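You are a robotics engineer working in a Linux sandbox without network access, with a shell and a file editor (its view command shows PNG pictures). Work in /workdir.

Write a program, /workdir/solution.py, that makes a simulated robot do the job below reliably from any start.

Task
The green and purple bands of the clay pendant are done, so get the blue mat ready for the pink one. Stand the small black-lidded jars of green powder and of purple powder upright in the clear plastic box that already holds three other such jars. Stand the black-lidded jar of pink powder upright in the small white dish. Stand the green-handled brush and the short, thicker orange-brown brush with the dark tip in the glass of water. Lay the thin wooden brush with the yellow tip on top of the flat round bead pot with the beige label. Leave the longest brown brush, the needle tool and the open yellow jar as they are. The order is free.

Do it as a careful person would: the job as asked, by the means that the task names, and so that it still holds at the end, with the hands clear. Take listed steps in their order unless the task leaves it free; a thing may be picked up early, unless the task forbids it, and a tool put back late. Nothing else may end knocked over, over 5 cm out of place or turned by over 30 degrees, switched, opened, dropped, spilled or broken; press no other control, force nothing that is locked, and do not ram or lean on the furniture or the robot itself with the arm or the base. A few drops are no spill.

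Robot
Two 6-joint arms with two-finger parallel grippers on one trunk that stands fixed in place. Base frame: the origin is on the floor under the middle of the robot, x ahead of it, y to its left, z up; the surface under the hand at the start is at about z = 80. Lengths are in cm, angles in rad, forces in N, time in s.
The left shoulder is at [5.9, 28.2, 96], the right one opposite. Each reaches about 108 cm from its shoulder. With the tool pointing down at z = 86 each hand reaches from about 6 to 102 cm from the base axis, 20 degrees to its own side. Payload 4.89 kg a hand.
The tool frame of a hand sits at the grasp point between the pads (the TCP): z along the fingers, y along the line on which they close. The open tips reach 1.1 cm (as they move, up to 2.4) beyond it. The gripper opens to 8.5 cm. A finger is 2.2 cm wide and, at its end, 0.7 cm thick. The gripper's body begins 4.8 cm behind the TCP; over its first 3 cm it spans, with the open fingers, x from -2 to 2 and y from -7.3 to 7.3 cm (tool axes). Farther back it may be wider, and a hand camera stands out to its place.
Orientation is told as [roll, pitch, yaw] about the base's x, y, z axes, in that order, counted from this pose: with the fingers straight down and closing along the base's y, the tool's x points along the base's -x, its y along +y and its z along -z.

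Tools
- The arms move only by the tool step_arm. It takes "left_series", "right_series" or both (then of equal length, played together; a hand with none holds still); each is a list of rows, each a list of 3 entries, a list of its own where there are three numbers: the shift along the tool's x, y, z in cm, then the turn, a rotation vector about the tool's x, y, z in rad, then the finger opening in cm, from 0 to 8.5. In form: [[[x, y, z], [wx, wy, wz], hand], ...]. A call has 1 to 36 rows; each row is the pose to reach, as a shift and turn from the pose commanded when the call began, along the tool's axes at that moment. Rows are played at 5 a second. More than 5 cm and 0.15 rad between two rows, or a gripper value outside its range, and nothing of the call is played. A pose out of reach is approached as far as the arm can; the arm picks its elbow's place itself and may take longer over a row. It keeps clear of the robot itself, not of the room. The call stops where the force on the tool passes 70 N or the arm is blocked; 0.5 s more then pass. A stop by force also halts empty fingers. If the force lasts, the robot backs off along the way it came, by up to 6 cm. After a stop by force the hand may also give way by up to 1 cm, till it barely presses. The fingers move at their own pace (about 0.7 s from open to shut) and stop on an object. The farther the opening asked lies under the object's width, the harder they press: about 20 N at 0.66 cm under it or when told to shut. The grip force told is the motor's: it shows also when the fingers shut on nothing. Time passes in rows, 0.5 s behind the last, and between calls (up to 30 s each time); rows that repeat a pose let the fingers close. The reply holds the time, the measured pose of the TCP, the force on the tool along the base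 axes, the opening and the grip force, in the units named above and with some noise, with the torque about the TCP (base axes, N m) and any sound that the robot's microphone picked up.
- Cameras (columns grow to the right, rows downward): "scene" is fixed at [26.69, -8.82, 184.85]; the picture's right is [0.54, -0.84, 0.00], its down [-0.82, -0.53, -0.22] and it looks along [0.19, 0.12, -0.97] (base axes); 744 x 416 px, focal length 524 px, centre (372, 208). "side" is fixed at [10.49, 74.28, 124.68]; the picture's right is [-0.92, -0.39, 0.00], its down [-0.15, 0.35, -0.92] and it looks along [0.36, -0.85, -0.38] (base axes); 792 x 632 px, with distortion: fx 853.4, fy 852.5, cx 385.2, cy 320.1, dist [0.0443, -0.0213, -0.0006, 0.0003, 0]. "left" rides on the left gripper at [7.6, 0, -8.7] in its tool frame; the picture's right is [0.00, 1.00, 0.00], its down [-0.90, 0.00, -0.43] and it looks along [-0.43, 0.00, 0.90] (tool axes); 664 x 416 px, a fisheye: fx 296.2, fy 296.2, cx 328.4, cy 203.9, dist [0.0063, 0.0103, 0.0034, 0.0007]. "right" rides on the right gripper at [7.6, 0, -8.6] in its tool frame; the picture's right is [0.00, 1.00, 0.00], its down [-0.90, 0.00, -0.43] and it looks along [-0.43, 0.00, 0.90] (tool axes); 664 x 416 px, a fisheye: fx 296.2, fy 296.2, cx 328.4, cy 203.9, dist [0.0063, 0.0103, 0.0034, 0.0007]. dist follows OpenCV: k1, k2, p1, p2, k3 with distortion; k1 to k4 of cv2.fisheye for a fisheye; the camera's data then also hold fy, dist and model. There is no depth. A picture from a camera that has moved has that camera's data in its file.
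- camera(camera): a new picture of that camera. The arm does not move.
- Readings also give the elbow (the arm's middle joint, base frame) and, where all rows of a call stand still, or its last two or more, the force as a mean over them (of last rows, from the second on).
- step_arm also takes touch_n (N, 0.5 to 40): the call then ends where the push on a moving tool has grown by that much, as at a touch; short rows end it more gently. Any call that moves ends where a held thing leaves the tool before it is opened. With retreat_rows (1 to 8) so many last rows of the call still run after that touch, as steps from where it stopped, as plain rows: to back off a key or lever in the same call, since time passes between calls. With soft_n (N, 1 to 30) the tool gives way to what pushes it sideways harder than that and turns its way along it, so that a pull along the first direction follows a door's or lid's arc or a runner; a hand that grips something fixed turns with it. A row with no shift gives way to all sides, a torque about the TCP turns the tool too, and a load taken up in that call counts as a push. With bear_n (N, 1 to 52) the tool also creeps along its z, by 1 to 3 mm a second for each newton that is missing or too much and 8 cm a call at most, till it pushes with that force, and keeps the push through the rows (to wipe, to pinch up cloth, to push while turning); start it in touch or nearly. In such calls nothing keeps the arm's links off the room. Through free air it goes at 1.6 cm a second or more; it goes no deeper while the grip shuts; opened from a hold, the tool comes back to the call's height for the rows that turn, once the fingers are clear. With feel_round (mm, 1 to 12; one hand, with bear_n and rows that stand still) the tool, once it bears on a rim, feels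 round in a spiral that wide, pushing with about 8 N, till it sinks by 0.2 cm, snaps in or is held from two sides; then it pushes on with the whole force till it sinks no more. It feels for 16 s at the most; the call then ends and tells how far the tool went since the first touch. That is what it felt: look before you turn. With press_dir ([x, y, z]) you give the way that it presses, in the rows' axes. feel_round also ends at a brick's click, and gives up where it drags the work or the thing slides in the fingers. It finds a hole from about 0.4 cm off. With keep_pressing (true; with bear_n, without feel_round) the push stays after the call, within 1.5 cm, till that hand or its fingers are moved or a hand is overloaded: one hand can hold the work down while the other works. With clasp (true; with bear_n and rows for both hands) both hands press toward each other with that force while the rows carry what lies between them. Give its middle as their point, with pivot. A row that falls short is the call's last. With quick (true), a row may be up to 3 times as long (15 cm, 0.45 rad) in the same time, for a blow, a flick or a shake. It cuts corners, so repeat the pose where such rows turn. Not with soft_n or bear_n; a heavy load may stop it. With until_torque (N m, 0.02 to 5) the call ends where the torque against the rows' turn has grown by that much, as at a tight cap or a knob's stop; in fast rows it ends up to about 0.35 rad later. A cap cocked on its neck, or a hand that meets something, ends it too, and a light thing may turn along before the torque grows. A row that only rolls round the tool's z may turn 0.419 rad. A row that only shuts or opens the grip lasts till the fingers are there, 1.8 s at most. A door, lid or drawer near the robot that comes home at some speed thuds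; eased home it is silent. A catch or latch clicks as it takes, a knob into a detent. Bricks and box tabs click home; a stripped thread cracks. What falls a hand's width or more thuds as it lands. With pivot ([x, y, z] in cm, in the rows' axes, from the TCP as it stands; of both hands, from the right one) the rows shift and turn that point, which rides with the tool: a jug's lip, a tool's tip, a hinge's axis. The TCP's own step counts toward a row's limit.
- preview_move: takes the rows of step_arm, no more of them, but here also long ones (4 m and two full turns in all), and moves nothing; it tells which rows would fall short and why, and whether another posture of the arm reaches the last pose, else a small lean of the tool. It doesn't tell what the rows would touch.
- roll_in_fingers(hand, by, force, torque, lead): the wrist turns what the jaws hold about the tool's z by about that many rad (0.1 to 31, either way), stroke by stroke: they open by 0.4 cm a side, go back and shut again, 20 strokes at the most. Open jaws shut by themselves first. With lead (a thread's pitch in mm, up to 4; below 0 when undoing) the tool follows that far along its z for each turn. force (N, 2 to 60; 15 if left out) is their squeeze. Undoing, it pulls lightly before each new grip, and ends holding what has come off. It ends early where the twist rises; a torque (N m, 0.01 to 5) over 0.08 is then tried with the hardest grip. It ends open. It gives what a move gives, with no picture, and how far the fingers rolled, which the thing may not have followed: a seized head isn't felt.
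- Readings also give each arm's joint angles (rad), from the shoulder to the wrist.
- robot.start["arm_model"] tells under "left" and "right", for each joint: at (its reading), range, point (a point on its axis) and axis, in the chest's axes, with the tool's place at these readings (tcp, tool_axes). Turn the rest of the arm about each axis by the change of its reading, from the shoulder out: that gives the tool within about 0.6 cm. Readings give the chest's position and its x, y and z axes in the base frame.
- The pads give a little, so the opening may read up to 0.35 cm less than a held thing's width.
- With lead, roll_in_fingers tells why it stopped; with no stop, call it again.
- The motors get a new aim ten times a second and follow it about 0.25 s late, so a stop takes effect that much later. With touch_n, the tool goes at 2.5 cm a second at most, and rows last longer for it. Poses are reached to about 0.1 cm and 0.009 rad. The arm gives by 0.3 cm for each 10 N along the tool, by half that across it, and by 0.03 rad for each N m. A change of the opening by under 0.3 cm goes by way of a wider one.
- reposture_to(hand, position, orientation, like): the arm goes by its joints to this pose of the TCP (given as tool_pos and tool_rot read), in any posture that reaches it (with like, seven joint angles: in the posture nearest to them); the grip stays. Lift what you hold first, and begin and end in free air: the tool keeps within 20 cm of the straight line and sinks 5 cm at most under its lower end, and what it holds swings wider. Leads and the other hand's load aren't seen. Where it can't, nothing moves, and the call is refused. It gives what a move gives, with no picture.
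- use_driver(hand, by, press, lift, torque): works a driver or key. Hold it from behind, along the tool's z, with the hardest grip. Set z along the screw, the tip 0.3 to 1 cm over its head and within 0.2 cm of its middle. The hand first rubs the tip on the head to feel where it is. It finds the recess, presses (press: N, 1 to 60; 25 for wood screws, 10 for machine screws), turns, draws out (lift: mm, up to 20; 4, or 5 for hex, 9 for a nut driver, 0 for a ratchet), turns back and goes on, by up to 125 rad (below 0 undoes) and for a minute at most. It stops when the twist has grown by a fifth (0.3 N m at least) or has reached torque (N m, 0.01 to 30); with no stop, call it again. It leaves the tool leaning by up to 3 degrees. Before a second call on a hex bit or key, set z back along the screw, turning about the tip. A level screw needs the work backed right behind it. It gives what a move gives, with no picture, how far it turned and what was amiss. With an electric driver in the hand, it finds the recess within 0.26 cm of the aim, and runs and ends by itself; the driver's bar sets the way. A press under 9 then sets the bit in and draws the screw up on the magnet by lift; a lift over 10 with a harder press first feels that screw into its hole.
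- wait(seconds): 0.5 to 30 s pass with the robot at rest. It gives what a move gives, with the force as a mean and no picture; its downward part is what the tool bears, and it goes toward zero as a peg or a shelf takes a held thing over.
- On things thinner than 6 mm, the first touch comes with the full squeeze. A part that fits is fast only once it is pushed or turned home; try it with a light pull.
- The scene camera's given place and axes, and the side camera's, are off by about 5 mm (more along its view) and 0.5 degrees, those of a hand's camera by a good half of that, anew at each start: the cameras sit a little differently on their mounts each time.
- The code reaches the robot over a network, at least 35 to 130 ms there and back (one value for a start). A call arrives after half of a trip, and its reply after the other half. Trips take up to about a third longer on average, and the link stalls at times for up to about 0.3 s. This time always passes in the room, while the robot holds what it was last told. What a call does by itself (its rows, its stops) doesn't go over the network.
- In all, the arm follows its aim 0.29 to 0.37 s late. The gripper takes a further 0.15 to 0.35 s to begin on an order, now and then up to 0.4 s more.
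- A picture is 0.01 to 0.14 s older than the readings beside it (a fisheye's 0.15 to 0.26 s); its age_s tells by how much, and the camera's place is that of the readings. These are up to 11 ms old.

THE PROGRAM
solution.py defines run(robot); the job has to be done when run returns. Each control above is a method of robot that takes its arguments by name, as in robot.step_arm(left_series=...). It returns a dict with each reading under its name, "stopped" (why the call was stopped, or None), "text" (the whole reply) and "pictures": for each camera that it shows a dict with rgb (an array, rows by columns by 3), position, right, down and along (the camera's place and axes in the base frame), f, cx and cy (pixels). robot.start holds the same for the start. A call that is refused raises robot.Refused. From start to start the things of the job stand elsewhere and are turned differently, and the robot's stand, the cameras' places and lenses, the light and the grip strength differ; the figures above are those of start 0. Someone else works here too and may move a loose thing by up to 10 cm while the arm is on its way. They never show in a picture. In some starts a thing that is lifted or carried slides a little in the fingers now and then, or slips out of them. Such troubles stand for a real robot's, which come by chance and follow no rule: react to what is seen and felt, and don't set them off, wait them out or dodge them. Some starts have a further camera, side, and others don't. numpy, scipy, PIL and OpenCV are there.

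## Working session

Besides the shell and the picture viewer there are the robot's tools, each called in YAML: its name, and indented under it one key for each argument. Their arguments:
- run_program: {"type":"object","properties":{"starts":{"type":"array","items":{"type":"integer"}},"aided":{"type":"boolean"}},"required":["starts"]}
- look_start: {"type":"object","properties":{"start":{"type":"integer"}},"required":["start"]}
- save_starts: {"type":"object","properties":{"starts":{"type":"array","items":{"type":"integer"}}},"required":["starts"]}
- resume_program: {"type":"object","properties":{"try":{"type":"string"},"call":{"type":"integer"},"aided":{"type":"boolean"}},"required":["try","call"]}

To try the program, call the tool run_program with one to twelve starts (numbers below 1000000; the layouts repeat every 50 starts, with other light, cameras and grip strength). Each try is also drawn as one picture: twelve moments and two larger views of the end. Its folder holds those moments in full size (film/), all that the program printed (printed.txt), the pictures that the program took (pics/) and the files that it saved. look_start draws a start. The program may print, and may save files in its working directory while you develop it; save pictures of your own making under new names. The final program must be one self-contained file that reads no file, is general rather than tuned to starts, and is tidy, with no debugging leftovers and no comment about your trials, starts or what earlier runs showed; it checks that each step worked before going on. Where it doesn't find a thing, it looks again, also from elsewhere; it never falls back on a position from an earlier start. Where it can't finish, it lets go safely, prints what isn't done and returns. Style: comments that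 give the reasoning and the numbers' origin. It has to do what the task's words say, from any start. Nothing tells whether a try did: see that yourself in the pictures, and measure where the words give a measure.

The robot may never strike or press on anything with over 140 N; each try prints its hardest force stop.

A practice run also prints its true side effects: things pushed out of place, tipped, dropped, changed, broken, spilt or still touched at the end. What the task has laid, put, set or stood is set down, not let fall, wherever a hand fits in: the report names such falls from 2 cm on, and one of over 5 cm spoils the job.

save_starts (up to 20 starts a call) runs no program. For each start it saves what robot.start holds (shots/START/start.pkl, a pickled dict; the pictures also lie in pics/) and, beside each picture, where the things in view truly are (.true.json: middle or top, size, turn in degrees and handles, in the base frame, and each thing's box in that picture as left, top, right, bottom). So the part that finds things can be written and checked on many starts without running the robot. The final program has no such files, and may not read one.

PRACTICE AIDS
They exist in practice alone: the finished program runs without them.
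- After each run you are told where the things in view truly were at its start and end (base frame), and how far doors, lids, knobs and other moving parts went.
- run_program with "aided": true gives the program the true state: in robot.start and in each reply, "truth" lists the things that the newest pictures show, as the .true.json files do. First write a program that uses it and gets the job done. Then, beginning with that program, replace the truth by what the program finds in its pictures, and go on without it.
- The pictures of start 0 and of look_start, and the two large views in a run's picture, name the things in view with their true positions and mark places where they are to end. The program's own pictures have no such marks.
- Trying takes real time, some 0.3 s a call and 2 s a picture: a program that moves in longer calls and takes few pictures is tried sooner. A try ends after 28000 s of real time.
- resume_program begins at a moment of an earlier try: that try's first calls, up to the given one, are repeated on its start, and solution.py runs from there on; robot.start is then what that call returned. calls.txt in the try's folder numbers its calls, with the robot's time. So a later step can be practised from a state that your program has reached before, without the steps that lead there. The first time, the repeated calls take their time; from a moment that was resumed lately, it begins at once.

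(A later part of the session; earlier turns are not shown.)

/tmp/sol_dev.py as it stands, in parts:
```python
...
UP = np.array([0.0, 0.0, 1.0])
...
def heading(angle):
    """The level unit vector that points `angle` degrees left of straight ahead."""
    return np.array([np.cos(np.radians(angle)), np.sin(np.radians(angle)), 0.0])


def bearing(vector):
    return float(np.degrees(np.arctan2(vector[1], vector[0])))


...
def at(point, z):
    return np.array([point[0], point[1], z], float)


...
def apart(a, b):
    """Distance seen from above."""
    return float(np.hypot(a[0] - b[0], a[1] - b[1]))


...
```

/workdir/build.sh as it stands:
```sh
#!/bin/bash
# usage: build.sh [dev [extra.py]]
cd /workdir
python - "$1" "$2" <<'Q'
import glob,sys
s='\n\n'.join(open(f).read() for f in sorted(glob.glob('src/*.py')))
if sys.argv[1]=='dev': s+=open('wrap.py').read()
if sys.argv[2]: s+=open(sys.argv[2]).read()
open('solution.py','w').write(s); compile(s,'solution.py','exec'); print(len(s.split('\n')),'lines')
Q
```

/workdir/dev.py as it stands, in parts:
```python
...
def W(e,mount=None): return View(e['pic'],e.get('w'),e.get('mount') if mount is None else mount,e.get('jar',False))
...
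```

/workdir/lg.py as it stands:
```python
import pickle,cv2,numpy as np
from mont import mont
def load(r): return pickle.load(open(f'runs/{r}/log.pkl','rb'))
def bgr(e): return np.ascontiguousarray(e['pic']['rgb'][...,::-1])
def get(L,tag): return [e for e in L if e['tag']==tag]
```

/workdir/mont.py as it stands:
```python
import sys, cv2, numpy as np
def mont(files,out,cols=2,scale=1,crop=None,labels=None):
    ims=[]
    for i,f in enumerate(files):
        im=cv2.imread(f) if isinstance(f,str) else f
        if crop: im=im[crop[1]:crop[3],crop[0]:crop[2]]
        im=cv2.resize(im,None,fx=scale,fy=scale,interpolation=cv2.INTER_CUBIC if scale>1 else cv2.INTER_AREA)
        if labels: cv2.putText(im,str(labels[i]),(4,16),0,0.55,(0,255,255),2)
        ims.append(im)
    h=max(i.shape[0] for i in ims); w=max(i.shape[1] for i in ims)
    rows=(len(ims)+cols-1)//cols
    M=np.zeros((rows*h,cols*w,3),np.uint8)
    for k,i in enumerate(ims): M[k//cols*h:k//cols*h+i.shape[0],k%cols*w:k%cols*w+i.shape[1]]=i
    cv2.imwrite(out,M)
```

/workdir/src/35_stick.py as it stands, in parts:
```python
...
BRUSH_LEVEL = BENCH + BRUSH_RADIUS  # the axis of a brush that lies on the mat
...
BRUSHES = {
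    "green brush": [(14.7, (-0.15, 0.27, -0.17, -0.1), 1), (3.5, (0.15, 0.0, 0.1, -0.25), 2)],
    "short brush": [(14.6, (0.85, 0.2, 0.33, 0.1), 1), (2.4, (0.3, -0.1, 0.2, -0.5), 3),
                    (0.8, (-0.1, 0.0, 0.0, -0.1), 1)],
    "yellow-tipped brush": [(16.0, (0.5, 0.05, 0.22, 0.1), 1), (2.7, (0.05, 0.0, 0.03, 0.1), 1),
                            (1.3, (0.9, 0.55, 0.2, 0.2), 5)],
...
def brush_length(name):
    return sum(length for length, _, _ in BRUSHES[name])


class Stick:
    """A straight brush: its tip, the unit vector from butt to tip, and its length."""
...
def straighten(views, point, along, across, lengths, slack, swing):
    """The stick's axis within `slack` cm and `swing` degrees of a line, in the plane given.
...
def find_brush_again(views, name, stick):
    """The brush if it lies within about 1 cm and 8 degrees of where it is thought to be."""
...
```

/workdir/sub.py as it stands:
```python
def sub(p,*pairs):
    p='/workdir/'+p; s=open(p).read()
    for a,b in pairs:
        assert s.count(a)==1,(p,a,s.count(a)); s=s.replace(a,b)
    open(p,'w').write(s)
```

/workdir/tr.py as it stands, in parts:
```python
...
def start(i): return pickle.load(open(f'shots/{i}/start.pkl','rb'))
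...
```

```bash
cd /workdir && cat src/35_stick.py src/40_things.py src/45_box.py
```

```text
BRUSH_RADIUS = 0.3
BRUSH_LEVEL = BENCH + BRUSH_RADIUS  # the axis of a brush that lies on the mat
FLANK = 0.65  # this far from its axis one is beside even the thickest handle (0.7 cm)

# Each brush from butt to tip, measured in the pictures: (length, tint, weight) of each part.
# The handles are much alike, so the parts near the tip count for more. The long brush and the
# needle tool are listed so that they are told from the others rather than taken for them.
BRUSHES = {
    "green brush": [(14.7, (-0.15, 0.27, -0.17, -0.1), 1), (3.5, (0.15, 0.0, 0.1, -0.25), 2)],
    "short brush": [(14.6, (0.85, 0.2, 0.33, 0.1), 1), (2.4, (0.3, -0.1, 0.2, -0.5), 3),
                    (0.8, (-0.1, 0.0, 0.0, -0.1), 1)],
    "yellow-tipped brush": [(16.0, (0.5, 0.05, 0.22, 0.1), 1), (2.7, (0.05, 0.0, 0.03, 0.1), 1),
                            (1.3, (0.9, 0.55, 0.2, 0.2), 5)],
    "long brush": [(22.7, (0.65, 0.13, 0.25, 0.1), 1), (3.8, (0.05, 0.05, 0.0, 0.3), 1),
                   (1.3, (0.5, 0.6, -0.03, -0.1), 1)],
    "needle tool": [(11.0, (0.8, 0.3, 0.25, 0.3), 1)],
}


def brush_length(name):
    return sum(length for length, _, _ in BRUSHES[name])


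class Stick:
    """A straight brush: its tip, the unit vector from butt to tip, and its length."""

    def __init__(self, tip, along, length):
        self.tip, self.along, self.length = tip, along, length

    def behind_tip(self, distance):
        return self.tip - np.multiply.outer(distance, self.along)

    @property
    def centre(self):
        return self.behind_tip(self.length / 2)


def contrast(a, b):
    return np.sqrt(np.square(a - b).sum(-1))


def standing_out(centre, one_side, other_side):
    """0 to 1: how far a tint differs from both its flanks, as on a stick and not at an edge."""
    return np.tanh(np.minimum(contrast(centre, one_side), contrast(centre, other_side)) / 0.6)


def strip(point, along, across, lengths, widths):
    return point + lengths[:, None, None] * along + widths[None, :, None] * across


def straighten(views, point, along, across, lengths, slack, swing):
    """The stick's axis within `slack` cm and `swing` degrees of a line, in the plane given.

    Returns how well it stands out over `lengths` (0 to 1), a point of it and its direction.
    """
    cell = 0.05
    flank = round(FLANK / cell)
    half = round((slack + np.abs(lengths).max() * np.tan(np.radians(swing))) / cell) + flank
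    widths = np.arange(-half, half + 1) * cell
    shades, seen = fuse(views, strip(point, along, across, lengths, widths))
    parts = np.s_[:, flank:-flank], np.s_[:, :-2 * flank], np.s_[:, 2 * flank:]
    seen = np.all([seen[part] for part in parts], 0)
    ridge = ndimage.gaussian_filter1d(standing_out(*(shades[part] for part in parts)) * seen, 3, 1)
    offsets, slopes = np.meshgrid(np.arange(-slack, slack + 0.01, cell),
                                  np.tan(np.radians(np.arange(-swing, swing + 0.01, 0.4))))
    columns = np.rint((offsets[..., None] + slopes[..., None] * lengths) / cell).astype(int)
    columns = np.clip(columns + half - flank, 0, ridge.shape[1] - 1)
    rows = np.arange(len(lengths))
    score = ridge[rows, columns].sum(-1) / np.maximum(seen[rows, columns].sum(-1), len(rows) / 2)
    best = np.unravel_index(score.argmax(), score.shape)
    direction = along + slopes[best] * across
    return float(score[best]), point + offsets[best] * across, direction / np.linalg.norm(direction)


def read_stick(views, point, along):
    """Which brush lies along a level line, and where: (name, fit, Stick).

    Each pattern slides both ways along the line. It gains where the line stands out from its
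    flanks in the pattern's tint, and loses where the line is bare, or goes on beyond its ends.
    The fit is the gain as a share of the most that the visible part could give.
    """
    cell, beyond = 0.1, 15
    lengths = np.arange(-300, 301) * cell
    widths = np.array([-FLANK, -0.06, 0.06, FLANK])
    shades, seen = fuse(views, strip(point, along, np.cross(UP, along), lengths, widths))
    centre, seen = shades[:, 1:3].mean(1), seen.all(1)
    stands = standing_out(centre, shades[:, 0], shades[:, 3]) * seen
    readings = []
    for (name, parts), way in itertools.product(BRUSHES.items(), (1, -1)):
        counts = [round(length / cell) for length, _, _ in parts]
        pattern = np.repeat([tint for _, tint, _ in parts], counts, 0)
        weights = np.repeat([weight for _, _, weight in parts], counts)
        size = len(pattern)
        butts = np.arange(beyond, len(lengths) - size - beyond)[:, None]
        body, ends = butts + np.arange(size), butts + np.r_[-beyond:0, size:size + beyond]
        likeness = np.exp(-0.5 * (contrast(centre[::way][body], pattern) / 0.45) ** 2)
        gain = (stands[::way][body] * (0.4 + likeness) - 0.45 * seen[::way][body]) @ weights
        gain -= 2 * stands[::way][ends].sum(1)
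        best = gain.argmax()
        most = max(seen[::way][body[best]] @ weights, 0.6 * weights.sum())
        tip = point + way * along * lengths[butts[best, 0] + size]
        readings.append((gain[best], name, gain[best] / most, Stick(tip, way * along, size * cell)))
    return max(readings, key=lambda reading: reading[0])[1:]


def find_lines(views, centre, half, most=8):
    """Thin straight things that lie on the bench, the plainest first, as (point, direction)."""
    grid = Grid(centre, half, 0.15)
    shades, seen = fuse(views, grid.points(BRUSH_LEVEL))
    layers = np.dstack([shades, seen]).astype(np.float32)
    rod = Grid((0, 0), 6.0, grid.cell).xy  # 12 cm is most of any handle
    angles, scores = np.arange(0, 180, 2), []
    for angle in angles:
        across = heading(angle + 90)[:2]
        if angle % 10 == 0:  # the flanks change little with the angle
            shift = heading(angle + 94)[:2] * FLANK / grid.cell
            flanks = [np.roll(layers, np.rint(side * shift).astype(int), (0, 1)) for side in (1, -1)]
            ridge = standing_out(shades, *(f[..., :4] for f in flanks))
            ridge *= seen * flanks[0][..., 4] * flanks[1][..., 4]
        kernel = np.exp(-0.5 * (rod @ across / 0.12) ** 2) * (np.linalg.norm(rod, axis=2) < 6)
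        scores.append(cv2.filter2D(ridge, -1, (kernel / kernel.sum()).astype(np.float32)))
    scores, lines = np.stack(scores), []
    while len(lines) < most and scores.max() > 0.4:
        turn, *index = np.unravel_index(scores.argmax(), scores.shape)
        along = heading(angles[turn])
        _, point, along = straighten(views, at(grid.place(index), BRUSH_LEVEL), along,
                                     np.cross(UP, along), np.arange(-7, 7, 0.2), 0.3, 3)
        lines.append((point, along))
        offset = grid.points(BRUSH_LEVEL) - point
        same = (np.abs(offset @ np.cross(UP, along)) < 1.0) & (np.abs(offset @ along) < 16)
        scores[np.abs(wrap(angles - angles[turn], 180)) <= 14] *= ~same
    return lines


def find_brushes(views, centre, half):
    """The brushes that lie on the bench, by name. Real ones fit by 0.7, other lines by under 0.5."""
    readings = [read_stick(views, *line) for line in find_lines(views, centre, half)]
    return {name: stick for name, fit, stick in sorted(readings, key=lambda reading: reading[1])
            if fit > 0.52}


def find_brush_again(views, name, stick):
    """The brush if it lies within about 1 cm and 8 degrees of where it is thought to be."""
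    lengths = np.arange(-7.5, 7.5, 0.2)
    _, point, along = straighten(views, stick.centre, stick.along, np.cross(UP, stick.along),
                                 lengths, 1.0, 8)
    found, fit, again = read_stick(views, point, along)
    same = found == name and fit > 0.3 and again.along @ stick.along > 0
    return again if same and apart(again.tip, stick.tip) < 3 else None


def find_standing(views, glass, name):
    """The brush where it leans in the glass, or None.

    Such a brush runs from a point of the glass's floor through a point inside its rim. Pairs
    of those points are tried all round, and the best are varied in ever smaller steps.
    """
    length, handle = brush_length(name), np.array(BRUSHES[name][0][1])
    floor = at(glass, GLASS_FLOOR + 0.2)

    def lines(ends):
        tips = floor + np.insert(ends[:, 0], 2, 0, 1)
        return tips, unit(glass + np.insert(ends[:, 1], 2, 0, 1) - tips)

    def fits(ends):
        tips, upward = lines(ends)
        points = tips[:, None] + upward[:, None] * np.arange(9.0, length - 0.5, 0.5)[:, None]
        scores = []
        for view in views:
            aside = FLANK * unit(np.cross(points - view.eye, upward[:, None]))
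            (shades,), (seen,) = tints_at([view], np.concatenate([points, points - aside, points + aside], 1))
            centre, one_side, other_side = np.split(shades, 3, 1)
            seen = np.all(np.split(seen, 3, 1), 0)
            likeness = np.exp(-0.5 * (contrast(centre[..., :3], handle[:3]) / 0.55) ** 2)
            evidence = standing_out(centre, one_side, other_side) * likeness
            scores.append(np.where(seen, evidence, 0.15).mean(1))
        # A stick that lies on the mat lines up in one view only, so the views are multiplied.
        return np.prod(scores, 0) ** (1 / len(views))

    ends = np.array([[-radius * heading(lean + skew)[:2], 2.9 * heading(lean)[:2]]
                     for lean in range(0, 360, 5) for skew in range(-60, 61, 10)
                     for radius in (1.3, 1.9, 2.4)])
    random = np.random.default_rng(0)
    for spread in (0.3, 0.2, 0.1, 0.05):
        best = ends[np.argsort(-fits(ends))[:30]]
        ends = np.concatenate([best, best.repeat(40, 0) + random.normal(0, spread, (1200, 2, 2))])
        ends *= 3.1 / np.maximum(np.linalg.norm(ends, axis=2, keepdims=True), 3.1)
    scores = fits(ends)
    tips, upward = lines(ends[[scores.argmax()]])
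    # The brush itself fits by 0.7; the other brush, of another colour, by 0.3.
    return Stick(tips[0], -upward[0], length) if scores.max() > 0.48 else None
# ------------------------------------------------------------------------------------------------
# The mat and the round things. Their sizes and tints are measured in the hand camera's pictures.

JAR_RADIUS, JAR_HEIGHT = 1.8, 3.6
GLASS_FLOOR, DISH_FLOOR = BENCH + 0.5, BENCH + 0.4

# The plainest circle of each round thing. `least` is the share of it that has to show; chance
# arcs in clutter come to about two thirds of that.
Ring = collections.namedtuple("Ring", "radius z least")
RINGS = {"jar": Ring(1.73, BENCH + JAR_HEIGHT, 0.3), "dish": Ring(3.6, BENCH + 2.7, 0.4),
         "glass": Ring(3.42, BENCH + 7.6, 0.27), "bead pot": Ring(3.0, BENCH + 1.45, 0.45)}

# The powders as they show through the side of a jar that stands on the mat (warm, green, rosy).
POWDERS = {"green jar": (0.07, 0.13, -0.03), "purple jar": (-0.04, -0.18, 0.07),
           "pink jar": (0.14, -0.22, 0.17)}


def find_mat(views):
    """The four corners of the largest patch of mat blue within the arms' reach, or None."""
    grid = Grid((60, 0), (50, 70), 0.4)
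    shades, seen = tints_at(views, grid.points(BENCH))
    blue = ndimage.binary_opening((mat_blue(shades) & seen).any(0))
    patches, count = ndimage.label(ndimage.binary_closing(blue, iterations=4))
    if count == 0:
        return None
    cells = grid.xy[patches == 1 + np.bincount(patches.ravel())[1:].argmax()]
    rectangle = cv2.minAreaRect(cells.astype(np.float32))
    if min(rectangle[1]) < 15:  # the mat measures 27 by 43 cm
        return None
    return np.array([at(corner, BENCH) for corner in cv2.boxPoints(rectangle)])


def rings(views, kind, centre, half, floor=BENCH):
    """The rings of one kind within `half` of a place, the plainest first."""
    radius, z, least = RINGS[kind]
    return circles(views, Grid(centre, np.add(half, radius)), radius, z + floor - BENCH, least)


def top_tints(views, centre, radius):
    """The tint of a level disc in each view that shows it."""
    shades, seen = tints_at(views, disc(centre, radius))
    return np.array([np.median(tint[shown], 0) for tint, shown in zip(shades, seen) if shown.any()]
                    or [MAT_TINT])


def find_lids(views, centre, half, floor=BENCH):
    """The black lids of upright jars."""
    def black(lid):
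        # A lid can mirror the lamp, so its darkest view counts. The open yellow jar is warm (1.5).
        tops = top_tints(views, lid, 1.3)
        return tops[:, BRIGHT].min() < -0.25 and np.median(tops[:, WARM]) < 0.8

    return [lid for lid in rings(views, "jar", centre, half, floor) if black(lid)]


def powder_tint(views, lid):
    """The tint of the band 2 to 3 cm under a lid's top, from the views that see a jar's side."""
    samples = []
    for view in views:
        sight = view.eye - lid
        if apart(view.eye, lid) > np.tan(np.radians(18)) * sight[2]:
            band = np.array([lid + 1.7 * heading(bearing(sight) + turn) - depth * UP
                             for turn in range(-40, 41, 8) for depth in np.arange(2, 2.95, 0.15)])
            shades, seen = tints_at([view], band)
            samples.extend(shades[seen])
    return np.median(samples, 0)[:3] if len(samples) > 40 else None


def name_jars(views, lids, names):
    """Shares the lids out among the names so that the powders fit best over all.

    The ground shows through a jar: off the mat its tint is off by 0.3, as much as the powders
    differ, and it is named by what the others leave. The yellow jar is off by 0.75.
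    """
    jars = [(lid, tint) for lid in lids if (tint := powder_tint(views, lid)) is not None]
    misfit = np.array([[contrast(tint, POWDERS[name]) for name in names] for _, tint in jars])
    if not misfit.size:
        return {}
    return {names[column]: jars[row][0]
            for row, column in zip(*optimize.linear_sum_assignment(np.minimum(misfit, 0.55) ** 2))
            if misfit[row, column] < 0.55}


def find_round(views, kind, centre, half):
    """The dish, the glass or the bead pot within `half` of a place, or None."""
    for place in rings(views, kind, centre, half):
        tint = np.median(top_tints(views, place, 2.4), 0)
        # The beige label comes to 0.67; the glitter pot and the dish to under 0.3.
        if kind != "bead pot" or tint[WARM] + tint[GREEN] > 0.45:
            return place
    return None


def glass_moved(before, after, glass):
    """Whether two views from one pose differ over the foot of the glass.

    A brush going in changes a twentieth of that patch; a shift by 1 cm changes a fifth.
    """
    patch = Grid(glass, 4.0).points(BENCH + 2)
    first, second = (blur(tints(view.colours(patch)[0])[..., :3], 2) for view in (before, after))
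    return (contrast(first, second) > 0.25).mean() > 0.15
BOX_RIM, BOX_HALF = BENCH + 3.55, np.array([8.18, 6.18])  # measured in the pictures
BOX_FLOOR_HALF = BOX_HALF - 0.55  # the walls are thin and lean out a little


def jar_clusters(views, centre, half):
    """Where the box may be: it hardly shows from afar, but its black jars do, on bright steel."""
    grid = Grid(centre, half + 8, 0.4)
    shades, seen = fuse(views, grid.points(BENCH + 2))
    light = np.clip(shades[..., BRIGHT], -0.8, 0.5)
    grey = seen & ~mat_blue(shades) & (np.abs(shades[..., ROSY]) < 0.3)
    steel = blur(np.where(grey, light, -0.8), 1.0 / grid.cell)
    around = np.percentile([grid.sample(steel, grid.xy + 8 * heading(angle)[:2], -0.8)
                            for angle in range(0, 360, 20)], 15, axis=0)
    score = around - blur(np.where(grey, light, 0.5), 2.0 / grid.cell)
    return [at(place, BOX_RIM) for _, place in peaks(score, grid, 6.0, 0.1, most=4)]


class Box:
    """The clear box: its middle, the heading of its long side, and the room that is left in it."""

    LEVELS = BENCH + np.array([1.0, 1.9, 2.8])  # where the jars in it are looked for

    def __init__(self, centre, angle, views):
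        self.centre, self.angle = centre, angle
        self.grid = Grid(centre, 11)
        # A point is empty if any view shows bare steel through it. What is left when the
        # views have carved out all such points are the jars.
        steel, black, seen = np.moveaxis([self.sort_out(view) for view in views], 0, 1)
        inside = self.inside(self.grid.xy)
        self.lids = (black | ~seen).all(0) & seen.any(0) & (inside > 0)
        taken = ndimage.binary_opening(~steel.any(0).all(0) & (inside > 0), iterations=3)
        taken = signed_distance(signed_distance(taken) < 12) < -12  # fills gaps of up to 2.4 cm
        self.filled = taken.sum() * self.grid.cell ** 2
        self.room = np.minimum(signed_distance(taken) * self.grid.cell, inside)

    def inside(self, points):
        """How far points are from the nearest wall; below 0 outside."""
        axes = np.array([heading(self.angle)[:2], heading(self.angle + 90)[:2]])
        return (BOX_FLOOR_HALF - np.abs((points[..., :2] - self.centre[:2]) @ axes.T)).min(-1)

    def sort_out(self, view):
        """Where a view shows the steel under the box (or its glare), black, and anything at all."""
        (shades,), (seen,) = tints_at([view], np.stack([self.grid.points(z) for z in self.LEVELS]))
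        floor = shades[seen & (self.inside(self.grid.xy) > 0)]
        if len(floor) < 18000:  # with under a third of the floor, the jars could pass for it
            return np.zeros((3, *seen.shape), bool)
        order = np.argsort(floor[:, BRIGHT])
        plain = np.median(floor[order[int(0.35 * len(order)):int(0.6 * len(order))]], 0)
        change = np.stack([blur(level, 1.5) for level in shades]) - plain
        silver = (change[..., WARM] < -0.1) & (change[..., BRIGHT] < 0)
        steel = ~silver & (change[..., ROSY] < 0.15) & (change[..., BRIGHT] > -0.25)
        return np.array([steel & seen, (change[..., BRIGHT] < -0.7) & seen, seen])

    def unmoved(self, view):
        """Whether the black lids in the box still hide the steel where they did."""
        steel, _, seen = self.sort_out(view)
        return (steel & self.lids).sum() <= 0.06 * (seen & self.lids).sum()

    def free_spot(self, more_to_come, barred):
        """The place and the hand's yaw that leave the most room round the jar and the fingers."""
        room = self.room
        for place in barred:
            room = np.minimum(room, np.linalg.norm(self.grid.xy - place[:2], axis=2) - 0.5)
        places = Grid(self.centre, 9, 0.3).xy.reshape(-1, 2)
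        places = places[self.grid.sample(room, places, -1) > JAR_RADIUS]
        if not len(places):
            return None
        yaws = wrap(self.angle + np.arange(0, 180, 15), 180)
        # The outer faces of the fingers, at the height of the rim, when they have let go.
        fingers = places[:, None, None] + np.array(
            [[(x * heading(yaw) + y * heading(yaw + 90))[:2] for x in (-1.1, 0, 1.1) for y in (-3.2, 3.2)]
             for yaw in yaws])
        margin = np.minimum(self.grid.sample(room, places)[:, None] - JAR_RADIUS,
                            self.grid.sample(room, fingers, -3).min(-1))
        turn = margin.argmax(1)
        margin, fingers = margin.max(1), fingers[np.arange(len(places)), turn]
        value = margin
        if more_to_come:
            gaps = np.minimum(np.linalg.norm(places[:, None] - places, axis=2) - 2 * JAR_RADIUS,
                              np.linalg.norm(places[:, None, None] - fingers, axis=3).min(2) - JAR_RADIUS)
            value = np.minimum(margin, np.minimum(gaps, margin).max(1)) + 0.1 * margin
        best = value.argmax()
        return (places[best], yaws[turn[best]]) if margin[best] > -0.3 else None


def signed_distance(mask):
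    return ndimage.distance_transform_edt(~mask) - ndimage.distance_transform_edt(mask)


def find_box(views, near):
    """The box with the rim's rectangle round a place and with jars in it, or None."""
    grid = Grid(near, 19)
    field, count = edges(views, grid, BOX_RIM)
    field /= np.maximum(count, 2)
    run = np.linspace(-0.85, 0.85, 25)[:, None]  # the corners are rounded

    def search(middles, angles, smoothing):
        best = (-np.inf, None, None)
        for angle in angles:
            halves = BOX_HALF[:, None] * [heading(angle)[:2], heading(angle + 90)[:2]]
            facing = blur((field * np.exp(-2j * np.radians(angle))).real, smoothing)
            sides = np.array([sign * grid.sample(facing, middles[:, None] + end * halves[i]
                                                 + run * halves[1 - i]).mean(1)
                              for i, sign in ((0, 1), (1, -1)) for end in (1, -1)])
            score = (sides.mean(0) + sides.min(0)) / 2  # all four sides have to show
            if score.max() > best[0]:
                best = score.max(), middles[score.argmax()], angle
        return best

    _, centre, angle = search(Grid(near, 6.5, 0.3).xy.reshape(-1, 2), np.arange(0, 180, 3), 2.0)
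    score, centre, angle = search(Grid(centre, 0.5, 0.05).xy.reshape(-1, 2),
                                  angle + np.arange(-3, 3.1, 0.5), 0.5)
    box = Box(at(centre, BOX_RIM), angle, views)
    # The rim scores about 0.38, and three jars cover about 40 square cm.
    return box if score > 0.18 and 20 < box.filled < 110 else None
```

```bash
cd /workdir && cat wrap.py dev.py probe2.py tf.sh stats.py; ls runs
```

```text
# ---- development logging ----
import pickle as _pk, time as _tm, traceback as _tb
_LOG=[]; _T={}; _OUT=[]; _CTX=[]
def _n(*a):
    with np.printoptions(precision=2,suppress=True,linewidth=220): _OUT.append('  '*len(_CTX)+' '.join(str(x) for x in a))
def _s(x):
    with np.printoptions(precision=2,suppress=True,linewidth=220):
        if isinstance(x,Stick): return f'Stick(c={x.centre} tip={x.tip} yaw={bearing(x.along):.1f} el={np.degrees(np.arcsin(-x.along[2])):.0f} {getattr(x,"score","")})'
        if isinstance(x,Box): return f'Box({x.centre} {x.angle} score={getattr(x,"score",0):.2f} filled={x.filled:.0f})'
        if isinstance(x,View): return f'v{getattr(x,"no","")}'
        if isinstance(x,np.ndarray) and x.size>12: return '..'
        if isinstance(x,dict): return '{'+', '.join(f'{k}: {_s(v)}' for k,v in x.items())+'}'
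        if isinstance(x,(list,tuple,set)): return '['+' '.join(_s(v) for v in x)+']'
        if isinstance(x,(float,np.floating)): return f'{x:.2f}'
        if isinstance(x,(Job,Hand)): return ''
        return str(x).replace('\n','')
def _trace(owner,name,quiet=False):
    f=globals()[name] if owner is None else getattr(owner,name)
    def g(*a,**k):
        if not quiet: _n('>',name,_s(a))
        _CTX.append(name); t=_tm.process_time()
        try: r=f(*a,**k)
        except Exception as e:
            _CTX.pop(); _n('!',name,repr(e)); raise
        _CTX.pop()
        if quiet or r is not None: _n('=',name,_s(a) if quiet else '','->',_s(r),f'({_tm.process_time()-t:.1f}s)')
        return r
    if owner is None: globals()[name]=g
    else: setattr(owner,name,g)
for _k in 'persist search take_jar take_brush into_box into_dish into_glass onto_pot inspect let_go search_box box_among right_jar'.split():
    if hasattr(Job,_k): _trace(Job,_k)
for _k in 'ring_under_hand grip_point glass_pose in_place tip_in_hand pot_yaw'.split():
    if hasattr(Job,_k): _trace(Job,_k,True)
for _k in 'unmoved free_spot'.split(): _trace(Box,_k,True)
for _k in 'find_mat calibrate jar_clusters find_box name_jars glass_moved find_round find_brush_again find_standing read_stick straighten rings find_toppled'.split():
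    if _k in globals(): _trace(None,_k,True)
class _Robot:
    def __init__(s,r): s.r=r; s.start=r.start; s.Refused=r.Refused; s.n=0; s.truth(r.start)
    def truth(s,r):
        for t in r.get('truth') or []:
            key=t['name']+('' if 'centre' in t else ' top'); o=_T.get(key); p=lambda t:np.array(t.get('centre',t.get('top')))
            if not any(k in t['name'] for k in('lid','stamp','scrap','top')) and 'centre' in t and o is not None and (np.linalg.norm(p(o)-p(t))>0.15 or abs((o.get('tilt') or 0)-(t.get('tilt') or 0))>2): _n('TRUTH',t['name'],p(t),'yaw',t.get('yaw'),'tilt',t.get('tilt'))
            _T[key]=t
    def step_arm(s,**k):
        r=s.r.step_arm(**k); s.n+=1; h='left' if 'left_series' in k else 'right'
        _n(f'#{s.n}',h[0],'t',r['t'],r[h+'_tool_pos'],np.round(np.degrees(r[h+'_tool_rot'][1:]),0),'w',r[h+'_width'],'F',r[h+'_force'],k.get('touch_n',''),(r['stopped'] or '').replace('the force on the tool changed by as much as was asked','TOUCH').replace('stopped in row','').replace('(right hand)','').split(';')[0][:75],' '.join(l for l in r['text'].split('\n') if 'sound' in l or 'hear' in l))
        s.truth(r); return r
    def camera(s,camera):
        r=s.r.camera(camera=camera); s.n+=1; s.truth(r); s.pic=r['pictures'][camera]
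        if camera=='scene': _LOG.append(dict(tag='scene',cam=camera,pic=s.pic,truth=dict(_T),n=s.n))
        return r
    def __getattr__(s,k):
        s.n+=1; return getattr(s.r,k)
_look=Hand.look
def _lookd(h):
    v=_look(h); v.no=len(_LOG)
    _LOG.append(dict(tag='/'.join(_CTX),cam=h.side,pic=h.robot.pic,truth=dict(_T),w=h.width,mount=h.mount,jar=h.load in POWDERS,n=h.robot.n,pos=h.position,axes=h.axes)); _n('view',v.no,h.side)
    return v
Hand.look=_lookd
_run=run
def run(robot):
    try: _run(_Robot(robot))
    except Exception: _n(_tb.format_exc()); raise
    finally:
        _pk.dump(_LOG,open('log.pkl','wb')); open('trace.txt','w').write('\n'.join(_OUT)+'\n')
import glob,pickle,sys,time
for f in sorted(glob.glob('/workdir/src/[1-4]*.py')): exec(compile(open(f).read(),f,'exec'))
from mont import mont
from lg import load,get,bgr
def V(e,mount=None):
    c=e['cam']; t=e['tag']
    if 'w' in e: w=e['w']
    elif c in('scene','side'): w=None
    elif c=='left' or t in('survey','box'): w=8.5
    elif 'jar' in t: w=3.6 if ('goal' in t or 'held' in t) else 4.4 if 'done' in t else 5.5
    else: w=1.6 if t.startswith(('over ','near ')) else 2 if t.startswith(('done','final')) else 0.5
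    return View(e['pic'],w,mount,w==3.6)
def u8(rgb): return np.ascontiguousarray(np.clip(rgb,0,255).astype(np.uint8)[...,::-1])
def TP(e,n): t=e['truth'][n]; return np.array(t.get('centre',t.get('top')))
def survey(r):
    L=load(r); M=TP(L[0],'bead pot')+[-3.7,5.7,0]
    vs={'left':[V(e) for e in get(L,'lsurvey')],'right':[V(e) for e in get(L,'survey')]}
    m={h:calibrate(vs[h],M) for h in vs}
    return L,M,vs,m
def fused(views,grid,z):
    c=[v.colours(grid.points(z)) for v in views]
    a=np.stack([np.where(s[...,None],r,np.nan) for r,s in c])
    import warnings
    with warnings.catch_warnings():
        warnings.simplefilter('ignore'); return np.nan_to_num(np.nanmedian(a,0))
import os
def csurvey(r):
    f=f'/workdir/v/{r}.mount'
    if os.path.exists(f):
        m=pickle.load(open(f,'rb')); L=load(r); M=TP(L[0],'bead pot')+[-3.7,5.7,0]
        return L,M,{'left':[V(e,m['left']) for e in get(L,'lsurvey')],'right':[V(e,m['right']) for e in get(L,'survey')]},m
    x=survey(r); pickle.dump(x[3],open(f,'wb')); return x
np.set_printoptions(precision=2,suppress=True,linewidth=200)

def W(e,mount=None): return View(e['pic'],e.get('w'),e.get('mount') if mount is None else mount,e.get('jar',False))
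def T3(L,i,n):
    T=L[i]['truth']; t=T.get(n) or T.get(n+' top'); return np.array(t.get('centre',t.get('top')))
def trace(r): return open(f'runs/{r}/trace.txt').read().split('\n')
def loadm(r):
    L=load(r); m=[e['mount'] for e in L if e['cam']=='right'][-1]
    return L,[W(e,m if e['cam']=='right' else None) for e in L]

def run(robot):
    T={}
    class R:
        start=robot.start; Refused=robot.Refused
        def step_arm(s,**k):
            r=robot.step_arm(**k)
            for t in r.get('truth') or []:
                if 'centre' in t: T[t['name']]=t
            s.last=r
            return r
    r=R(); hand=Hand(r,'right'); ob=Hand(r,'left'); ob.move(PARKED['left'],0,0)
    x=[t for t in robot.start['truth'] if t['name']=='round paint brush'][0]['centre']
    hand.move(at(x,BENCH+16),0,0); rs=np.random.default_rng(1); res={}; log=[]
    name='round paint brush'; hand.move(yaw=92,opening=1.8)
    home=np.array(T[name]['centre']); modes=[(3.5,),(1.0,)]
    for i in range(70):
        mode=i%2; pace=modes[mode][0]
        t=T[name]; yaw=t['yaw']; c=np.array(t['centre'])-heading(yaw)*1.2; row=[i,pace,'roll',t['tilt']]; c0=np.array(t['centre'])
        if c0[2]<80: break
        def note(): row.extend(['|',hand.position[2],hand.width,r.last['right_grasp_force'],round(hand.position[2]-T[name]['centre'][2],2)])
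        try:
            hand.move(at(c,83.1),yaw,opening=1.8)
            hand.move(at(c,82.0),pace=0.3,touch=4)
            hand.grip(0.0); note()
            hand.load='green brush'; p=hand.position.copy()
            hand.move(p+15*UP+(0,5,0),pace=pace); note()
            hand.move(at(home-heading(92)*1.2,p[2]+0.1),92,pace=pace); note(); hand.release(1.8); res.setdefault(mode,[]).append('.')
        except Trouble as e:
            note(); st=r.last['stopped']; hand.release(1.8); row.append('SLIP '+str(st)[14:17]+str([l for l in r.last['text'].split('\n') if 'heard' in l])+' landed %s'%np.round(T[name]['centre']-c0,1)); res.setdefault(mode,[]).append('X')
        log.append(' '.join(map(str,row)))
    for k,v in res.items(): print(k,''.join(v))
    hand.rise(BENCH+16)
    open('log.txt','w').write('\n'.join(log))
#!/bin/bash
# tf.sh run from-pattern lines
grep -v "read_stick\|straighten \[\[v1 \|= rings\|= find_round\|^ *view" runs/$1/trace.txt | grep -A$3 -m1 "$2" | sed 's/^ *//' | cut -c1-${4:-170}
import sys,glob,re
from dev import *
NM={'green jar':'green mica jar','purple jar':'purple mica jar','pink jar':'pink mica jar','short brush':'short paint brush','green brush':'thin paint brush','yellow-tipped brush':'round paint brush'}
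for d in sorted(glob.glob('runs/'+sys.argv[1]+'*'),key=lambda d:(d[:8],int(d.split('start')[1]))):
    r=d[5:]; t=open(d+'/trace.txt').read()
    cal=re.search(r'calibrate.*-> (\[.*?\])',t).group(1)
    box=re.findall(r'find_box.*-> (?:Box\(.*?\] (\S+) score=(\S+) filled=(\d+)|None)',t)
    st=re.findall(r'find_standing.*-> (?:Stick.*el=\d+ (\S{4})|None)',t)
    sl=re.findall(r'straighten \[\[v\d+\] \[[^\]]*\] \[[^\]]*\] \[[^\]]*\] \.\. 0.80 30\] -> \[(\S+)',t)
    rs=re.findall(r'read_stick \[\[v\d+\] .*-> \[(\S+).*? (\d\.\d\d) ',t)
    print(r,cal,'box',' '.join('/'.join(b) for b in box),'stand',' '.join(x or '-' for x in st),'inhand',' '.join(sl),'again',' '.join(b for a,b in rs))
    if len(sys.argv)>2:
        L=load(r); out=[]
        for e in L:
            if e['cam']=='right' and ('into_' in e['tag'] or 'onto_' in e['tag']) and e['truth']:
                best=min((n for n in NM.values() if n in e['truth']),key=lambda n:np.linalg.norm(np.array(e['truth'][n]['centre'])-e['pos']))
                T=e['truth'][best]; out.append(f"{best[:5]} {(np.array(T['centre'])-e['pos'])@e['axes']} t{T['tilt']}")
        print('    ',' | '.join(out))
003_start0
004_start0
005_start0
005_start1
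005_start3
005_start7
006_start0
007_start0
008_start1
008_start2
008_start3
008_start4
008_start5
008_start6
008_start7
008_start8
009_start10
009_start11
009_start12
009_start13
009_start14
009_start15
009_start16
009_start9
010_start17
011_start18
011_start19
012_start18
012_start19
012_start20
012_start21
012_start22
012_start23
012_start24
012_start25
012_start26
012_start27
012_start28
012_start29
013_start23
014_start19
014_start23
015_start20
015_start23
015_start25
016_start20
016_start23
```

View /workdir/start0/pics/000_side.png

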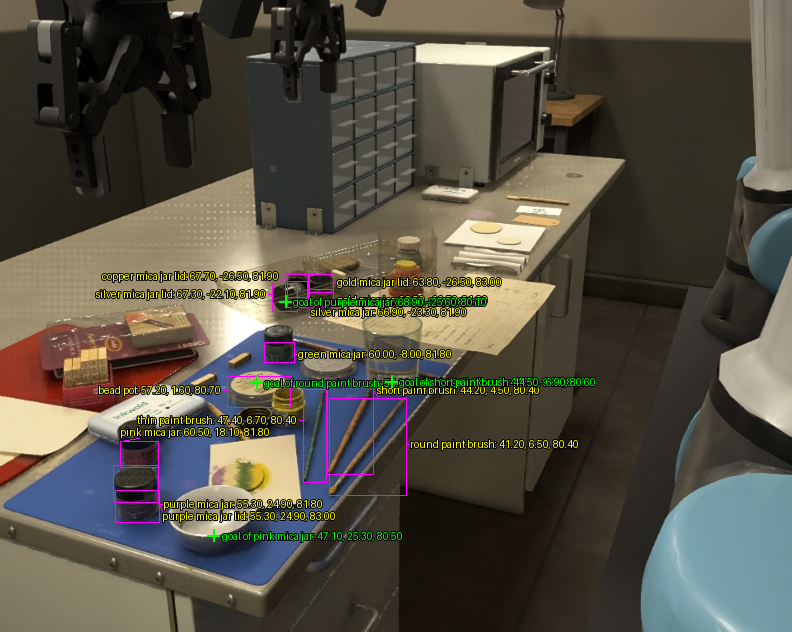

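```bash
cd /workdir && ./build.sh dev && ./tf.sh 012_start24 "persist \[ purple" 40 200; ls shots | head -50 | tr '\n' ' '; python - <<'E'
import pickle,glob
s=pickle.load(open(sorted(glob.glob('/workdir/shots/*/start.pkl'))[0],'rb'))
import pprint; pprint.pprint(s['arm_model']['right'],width=200); print(s['chest position'],s['chest axes'])
E
```

```text
1455 lines
> persist [ purple jar]
> take_jar [ purple jar]
#42 r t 105.2 [60.8, 28.33, 96.26] [-0.  3.] w 5.54 F [-0.4, -0.1, -0.6]   
! take_jar OutOfReach('the arm did not get there')
> let_go []
> search [ purple jar [60.8  28.33 80.1 ]]
#43 r t 108.1 [60.66, 28.03, 96.14] [-8. 60.] w 8.55 F [-0.3, -0.3, -0.1]   
#45 r t 112.2 [60.55, 28.4, 96.03] [ -8. -25.] w 8.55 F [-0.5, 0.0, 0.7]   
#47 r t 114.2 [60.4, 28.24, 95.99] [ -8. -44.] w 8.55 F [0.0, -0.3, 1.3]   
= name_jars [[v15 v16 v17] [[60.28 29.88 83.7 ] [58.18 14.67 83.7 ] [57.74 16.03 83.7 ]] [purple jar]] -> {purple jar: [60.28 29.88 83.7 ]} (0.0s)
> take_jar [ purple jar]
#49 r t 116.7 [60.17, 29.32, 95.95] [-2. -9.] w 5.54 F [0.2, -0.4, 0.0]   
! take_jar OutOfReach('the arm did not get there')
> let_go []
> search [ purple jar [60.17 29.32 80.1 ]]
#50 r t 118.4 [60.01, 29.25, 95.98] [ -3. -29.] w 8.57 F [0.0, -0.1, -0.7]   
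#52 r t 120.5 [59.91, 29.38, 96.16] [-8.  0.] w 8.57 F [-0.4, 0.5, 0.0]   
#54 r t 124.6 [60.12, 28.96, 96.04] [-8. 85.] w 8.57 F [-0.5, 0.0, -0.7]   
= name_jars [[v18 v19 v20] [[60.3 29.9 83.7] [58.24 14.73 83.7 ]] [purple jar]] -> {purple jar: [60.3 29.9 83.7]} (0.0s)
> take_jar [ purple jar]
#56 r t 128.3 [60.14, 29.59, 96.07] [-2. 12.] w 5.54 F [-0.5, 0.3, 0.0]   
! take_jar OutOfReach('the arm did not get there')
> let_go []
> search [ purple jar [60.14 29.59 80.1 ]]
#57 r t 132.7 [60.2, 29.37, 96.03] [ -8. 110.] w 8.52 F [0.3, -0.5, 0.3]   
#59 r t 136.8 [59.86, 29.38, 96.07] [-8. 25.] w 8.52 F [0.3, 0.2, 0.3]   
#61 r t 139.6 [59.89, 29.61, 96.08] [ -8. -29.] w 8.52 F [0.7, 0.0, 0.2]   
= name_jars [[v21 v22 v23] [[60.36 29.88 83.7 ] [58.   14.67 83.7 ]] [purple jar]] -> {purple jar: [60.36 29.88 83.7 ]} (0.0s)
> take_jar [ purple jar]
#63 r t 141.6 [60.12, 29.62, 96.08] [ -3. -11.] w 5.53 F [0.2, -0.9, 0.2]   
! take_jar OutOfReach('the arm did not get there')
> let_go []
> search [ purple jar [60.12 29.62 80.1 ]]
#64 r t 143.3 [59.96, 29.42, 95.99] [ -4. -30.] w 8.54 F [0.3, -0.5, 0.0]   
#66 r t 144.8 [59.83, 29.65, 96.05] [ -8. -25.] w 8.54 F [-0.1, 0.3, -0.4]   
#68 r t 148.9 [60.0, 29.47, 96.13] [-8. 60.] w 8.54 F [0.2, 0.1, 0.2]   
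= name_jars [[v24 v25 v26] [[60.33 29.91 83.7 ] [58.08 14.73 83.7 ] [57.43 16.1  83.7 ]] [purple jar]] -> {purple jar: [60.33 29.91 83.7 ]} (0.0s)
> take_jar [ purple jar]
#70 r t 151.8 [60.15, 29.71, 96.01] [-2. 14.] w 5.53 F [-0.7, -0.3, 0.2]   
! take_jar OutOfReach('the arm did not get there')
> let_go []
0 1 10 11 12 13 14 15 16 17 18 19 2 20 21 22 23 24 25 26 27 28 29 3 4 5 6 7 8 9 {'at': [0.14155, 0.20071, 0.0, 1.43728, 1.63799, 1.5708, 0.1419],
 'axis': [[0.0, 0.0, 1.0], [-0.1412, 0.99, 0.0], [0.0, 0.0, 0.0], [-0.1412, 0.99, 0.0], [0.1412, -0.99, 0.0], [-0.99, -0.1412, 0.0], [0.0, 0.0, -1.0]],
 'point': [[6.0, -42.0, 0.0], [4.05, -28.34, 0.0], [4.05, -28.34, 0.0], [14.29, -40.11, 41.65], [53.01, -34.59, 39.01], [51.22, -22.02, 39.01], [61.12, -20.61, 29.01]],
 'range': [[-2.96706, 2.96706], [-1.65806, 1.95477], [0.0, 0.0], [0.03491, 2.86234], [-1.15192, 4.76475], [-2.96706, 2.96706], [-3.05433, 3.05433]],
 'slides': [False, False, False, False, False, False, False],
 'tcp': [61.12, -20.61, 14.81],
 'tool_axes': [[-1.0, 0.0002, 0.0], [0.0002, 1.0, 0.0], [0.0, 0.0, -1.0]]}
[0.0, -0.0, 96.0] [[1.0, -0.0002, 0.0], [0.0002, 1.0, 0.0], [0.0, 0.0, 1.0]]
```

```bash
cd /workdir && cp -r src /tmp/src_v2 && python - <<'E'
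from sub import sub
sub('src/35_stick.py',
('''def read_stick(views, point, along):
    """Which brush lies along a level line, and where: (name, fit, Stick).

    Each pattern slides both ways along the line. It gains where the line stands out from its
    flanks in the pattern's tint, and loses where the line is bare, or goes on beyond its ends.
    The fit is the gain as a share of the most that the visible part could give.
    """''','''def read_stick(views, point, along, names=BRUSHES, ways=(1, -1)):
    """Which of the named brushes lies along a level line, and where: (name, fit, Stick).

    Each pattern slides along the line, with its tip ahead (way 1) or behind. It gains where the
    line stands out from its flanks in the pattern's tint, and loses where the line is bare, or
    goes on beyond its ends. The fit is the gain as a share of the most the visible part can give.
    """'''),
('''    for (name, parts), way in itertools.product(BRUSHES.items(), (1, -1)):
''','''    for name, way in itertools.product(names, ways):
        parts = BRUSHES[name]
'''),
('''    found, fit, again = read_stick(views, point, along)
    same = found == name and fit > 0.3 and again.along @ stick.along > 0
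    return again if same and apart(again.tip, stick.tip) < 3 else None''',
'''    _, fit, again = read_stick(views, point, along, [name], [1])
    return again if fit > 0.3 and apart(again.tip, stick.tip) < 3 else None'''))
E
cat > /tmp/t1.py <<'E'
import sys; sys.path.insert(0,'/workdir')
from dev import *
NM={'short brush':'short paint brush','green brush':'thin paint brush','yellow-tipped brush':'round paint brush'}
rows=[]
for d in sorted(glob.glob('runs/00[89]*')+glob.glob('runs/012*')):
    r=d[5:]; L=load(r)
    for i,e in enumerate(L):
        if e['cam']=='right' and e['tag'].endswith('take_brush'):
            T=e['truth']
            name=min(NM,key=lambda n:apart(T[NM[n]]['centre'],e['pos']) if NM[n] in T else 99)
            t=T[NM[name]]; c=np.array(t['centre']); a=-e['axes'][:,0]; a=heading(bearing(a))
            st=Stick(at(c,BRUSH_LEVEL)+a*brush_length(name)/2,a,brush_length(name)); v=W(e)
            _,p,al=straighten([v],st.centre,st.along,np.cross(UP,a),np.arange(-7.5,7.5,0.2),1.0,8)
            _,fit,ag=read_stick([v],p,al,[name],[1])
            # as if the brush were gone: look 1.5 cm beside it (between two brushes) and at a neighbour
            off=[]
            for s in (-1.55,1.55):
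                st2=Stick(st.tip+s*np.cross(UP,a),a,st.length)
                g=find_brush_again([v],name,st2); off.append('-' if g is None else '%.1f'%((g.centre-c)@np.cross(UP,a)))
            rows.append((name,r,fit,(ag.centre-c)@a,(ag.centre-c)@np.cross(UP,a),off))
for n in NM:
    x=np.array([r[2:5] for r in rows if r[0]==n]); print(n,len(x),'fit',x[:,0].min().round(2),np.median(x[:,0]).round(2),'along',np.percentile(x[:,1],[0,10,50,90,100]),'across',np.percentile(x[:,2],[0,50,100]))
print([(r[0],r[1],r[5]) for r in rows if r[5]!=['-','-']][:12])
print([(r[0],r[1],round(r[2],2),round(r[3],1)) for r in rows if abs(r[3])>0.8 or r[2]<0.45])
E
python /tmp/t1.py
```

```text
short brush 16 fit 0.39 0.46 along [0.3 0.4 0.5 0.6 0.6] across [-0.05  0.    0.05]
green brush 30 fit 0.54 0.55 along [-0.  -0.   0.1  0.1  0.2] across [-0.1 -0.   0.1]
yellow-tipped brush 45 fit 0.35 0.6 along [-7.13 -6.22  0.1   0.2   0.2 ] across [-0.05  0.    1.05]
[]
[('yellow-tipped brush', '008_start2', np.float64(0.39), np.float64(-5.8)), ('yellow-tipped brush', '008_start3', np.float64(0.39), np.float64(-5.4)), ('yellow-tipped brush', '008_start4', np.float64(0.38), np.float64(-4.7)), ('yellow-tipped brush', '008_start5', np.float64(0.42), np.float64(-6.3)), ('yellow-tipped brush', '008_start7', np.float64(0.4), np.float64(-5.3)), ('yellow-tipped brush', '008_start8', np.float64(0.38), np.float64(-6.0)), ('short brush', '009_start10', np.float64(0.43), np.float64(0.5)), ('yellow-tipped brush', '009_start16', np.float64(0.41), np.float64(-5.1)), ('yellow-tipped brush', '009_start9', np.float64(0.41), np.float64(-6.8)), ('short brush', '012_start18', np.float64(0.43), np.float64(0.5)), ('yellow-tipped brush', '012_start19', np.float64(0.36), np.float64(-6.6)), ('yellow-tipped brush', '012_start21',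 np.float64(0.4), np.float64(-3.4)), ('yellow-tipped brush', '012_start22', np.float64(0.35), np.float64(-7.1)), ('short brush', '012_start23', np.float64(0.45), np.float64(0.5)), ('short brush', '012_start24', np.float64(0.44), np.float64(0.6)), ('short brush', '012_start25', np.float64(0.44), np.float64(0.4)), ('yellow-tipped brush', '012_start26', np.float64(0.35), np.float64(-6.5)), ('short brush', '012_start29', np.float64(0.39), np.float64(0.6))]
```

```bash
cd /workdir && sed -i "s/name=min(NM,key=lambda n:apart(T\[NM\[n\]\]\['centre'\],e\['pos'\]) if NM\[n\] in T else 99)/name=min(NM,key=lambda n:abs((np.array(T[NM[n]]['centre'])-e['pos'])@heading(T[NM[n]]['yaw']+90)) if NM[n] in T else 99)/" /tmp/t1.py && python /tmp/t1.py | cut -c1-900
```

```text
short brush 29 fit 0.39 0.49 along [-0.    0.24  0.5   0.6   0.6 ] across [-0.05  0.    0.05]
green brush 30 fit 0.54 0.55 along [-0.  -0.   0.1  0.1  0.2] across [-0.1 -0.   0.1]
yellow-tipped brush 32 fit 0.57 0.61 along [-0.   0.1  0.1  0.2  0.2] across [-0.05 -0.    0.05]
[]
[('short brush', '008_start2', np.float64(0.43), np.float64(0.0)), ('short brush', '009_start10', np.float64(0.43), np.float64(0.5)), ('short brush', '009_start16', np.float64(0.42), np.float64(-0.0)), ('short brush', '012_start18', np.float64(0.43), np.float64(0.5)), ('short brush', '012_start23', np.float64(0.45), np.float64(0.5)), ('short brush', '012_start24', np.float64(0.44), np.float64(0.6)), ('short brush', '012_start25', np.float64(0.44), np.float64(0.4)), ('short brush', '012_start27', np.float64(0.44), np.float64(0.0)), ('short brush', '012_start29', np.float64(0.39), np.float64(0.6))]
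```

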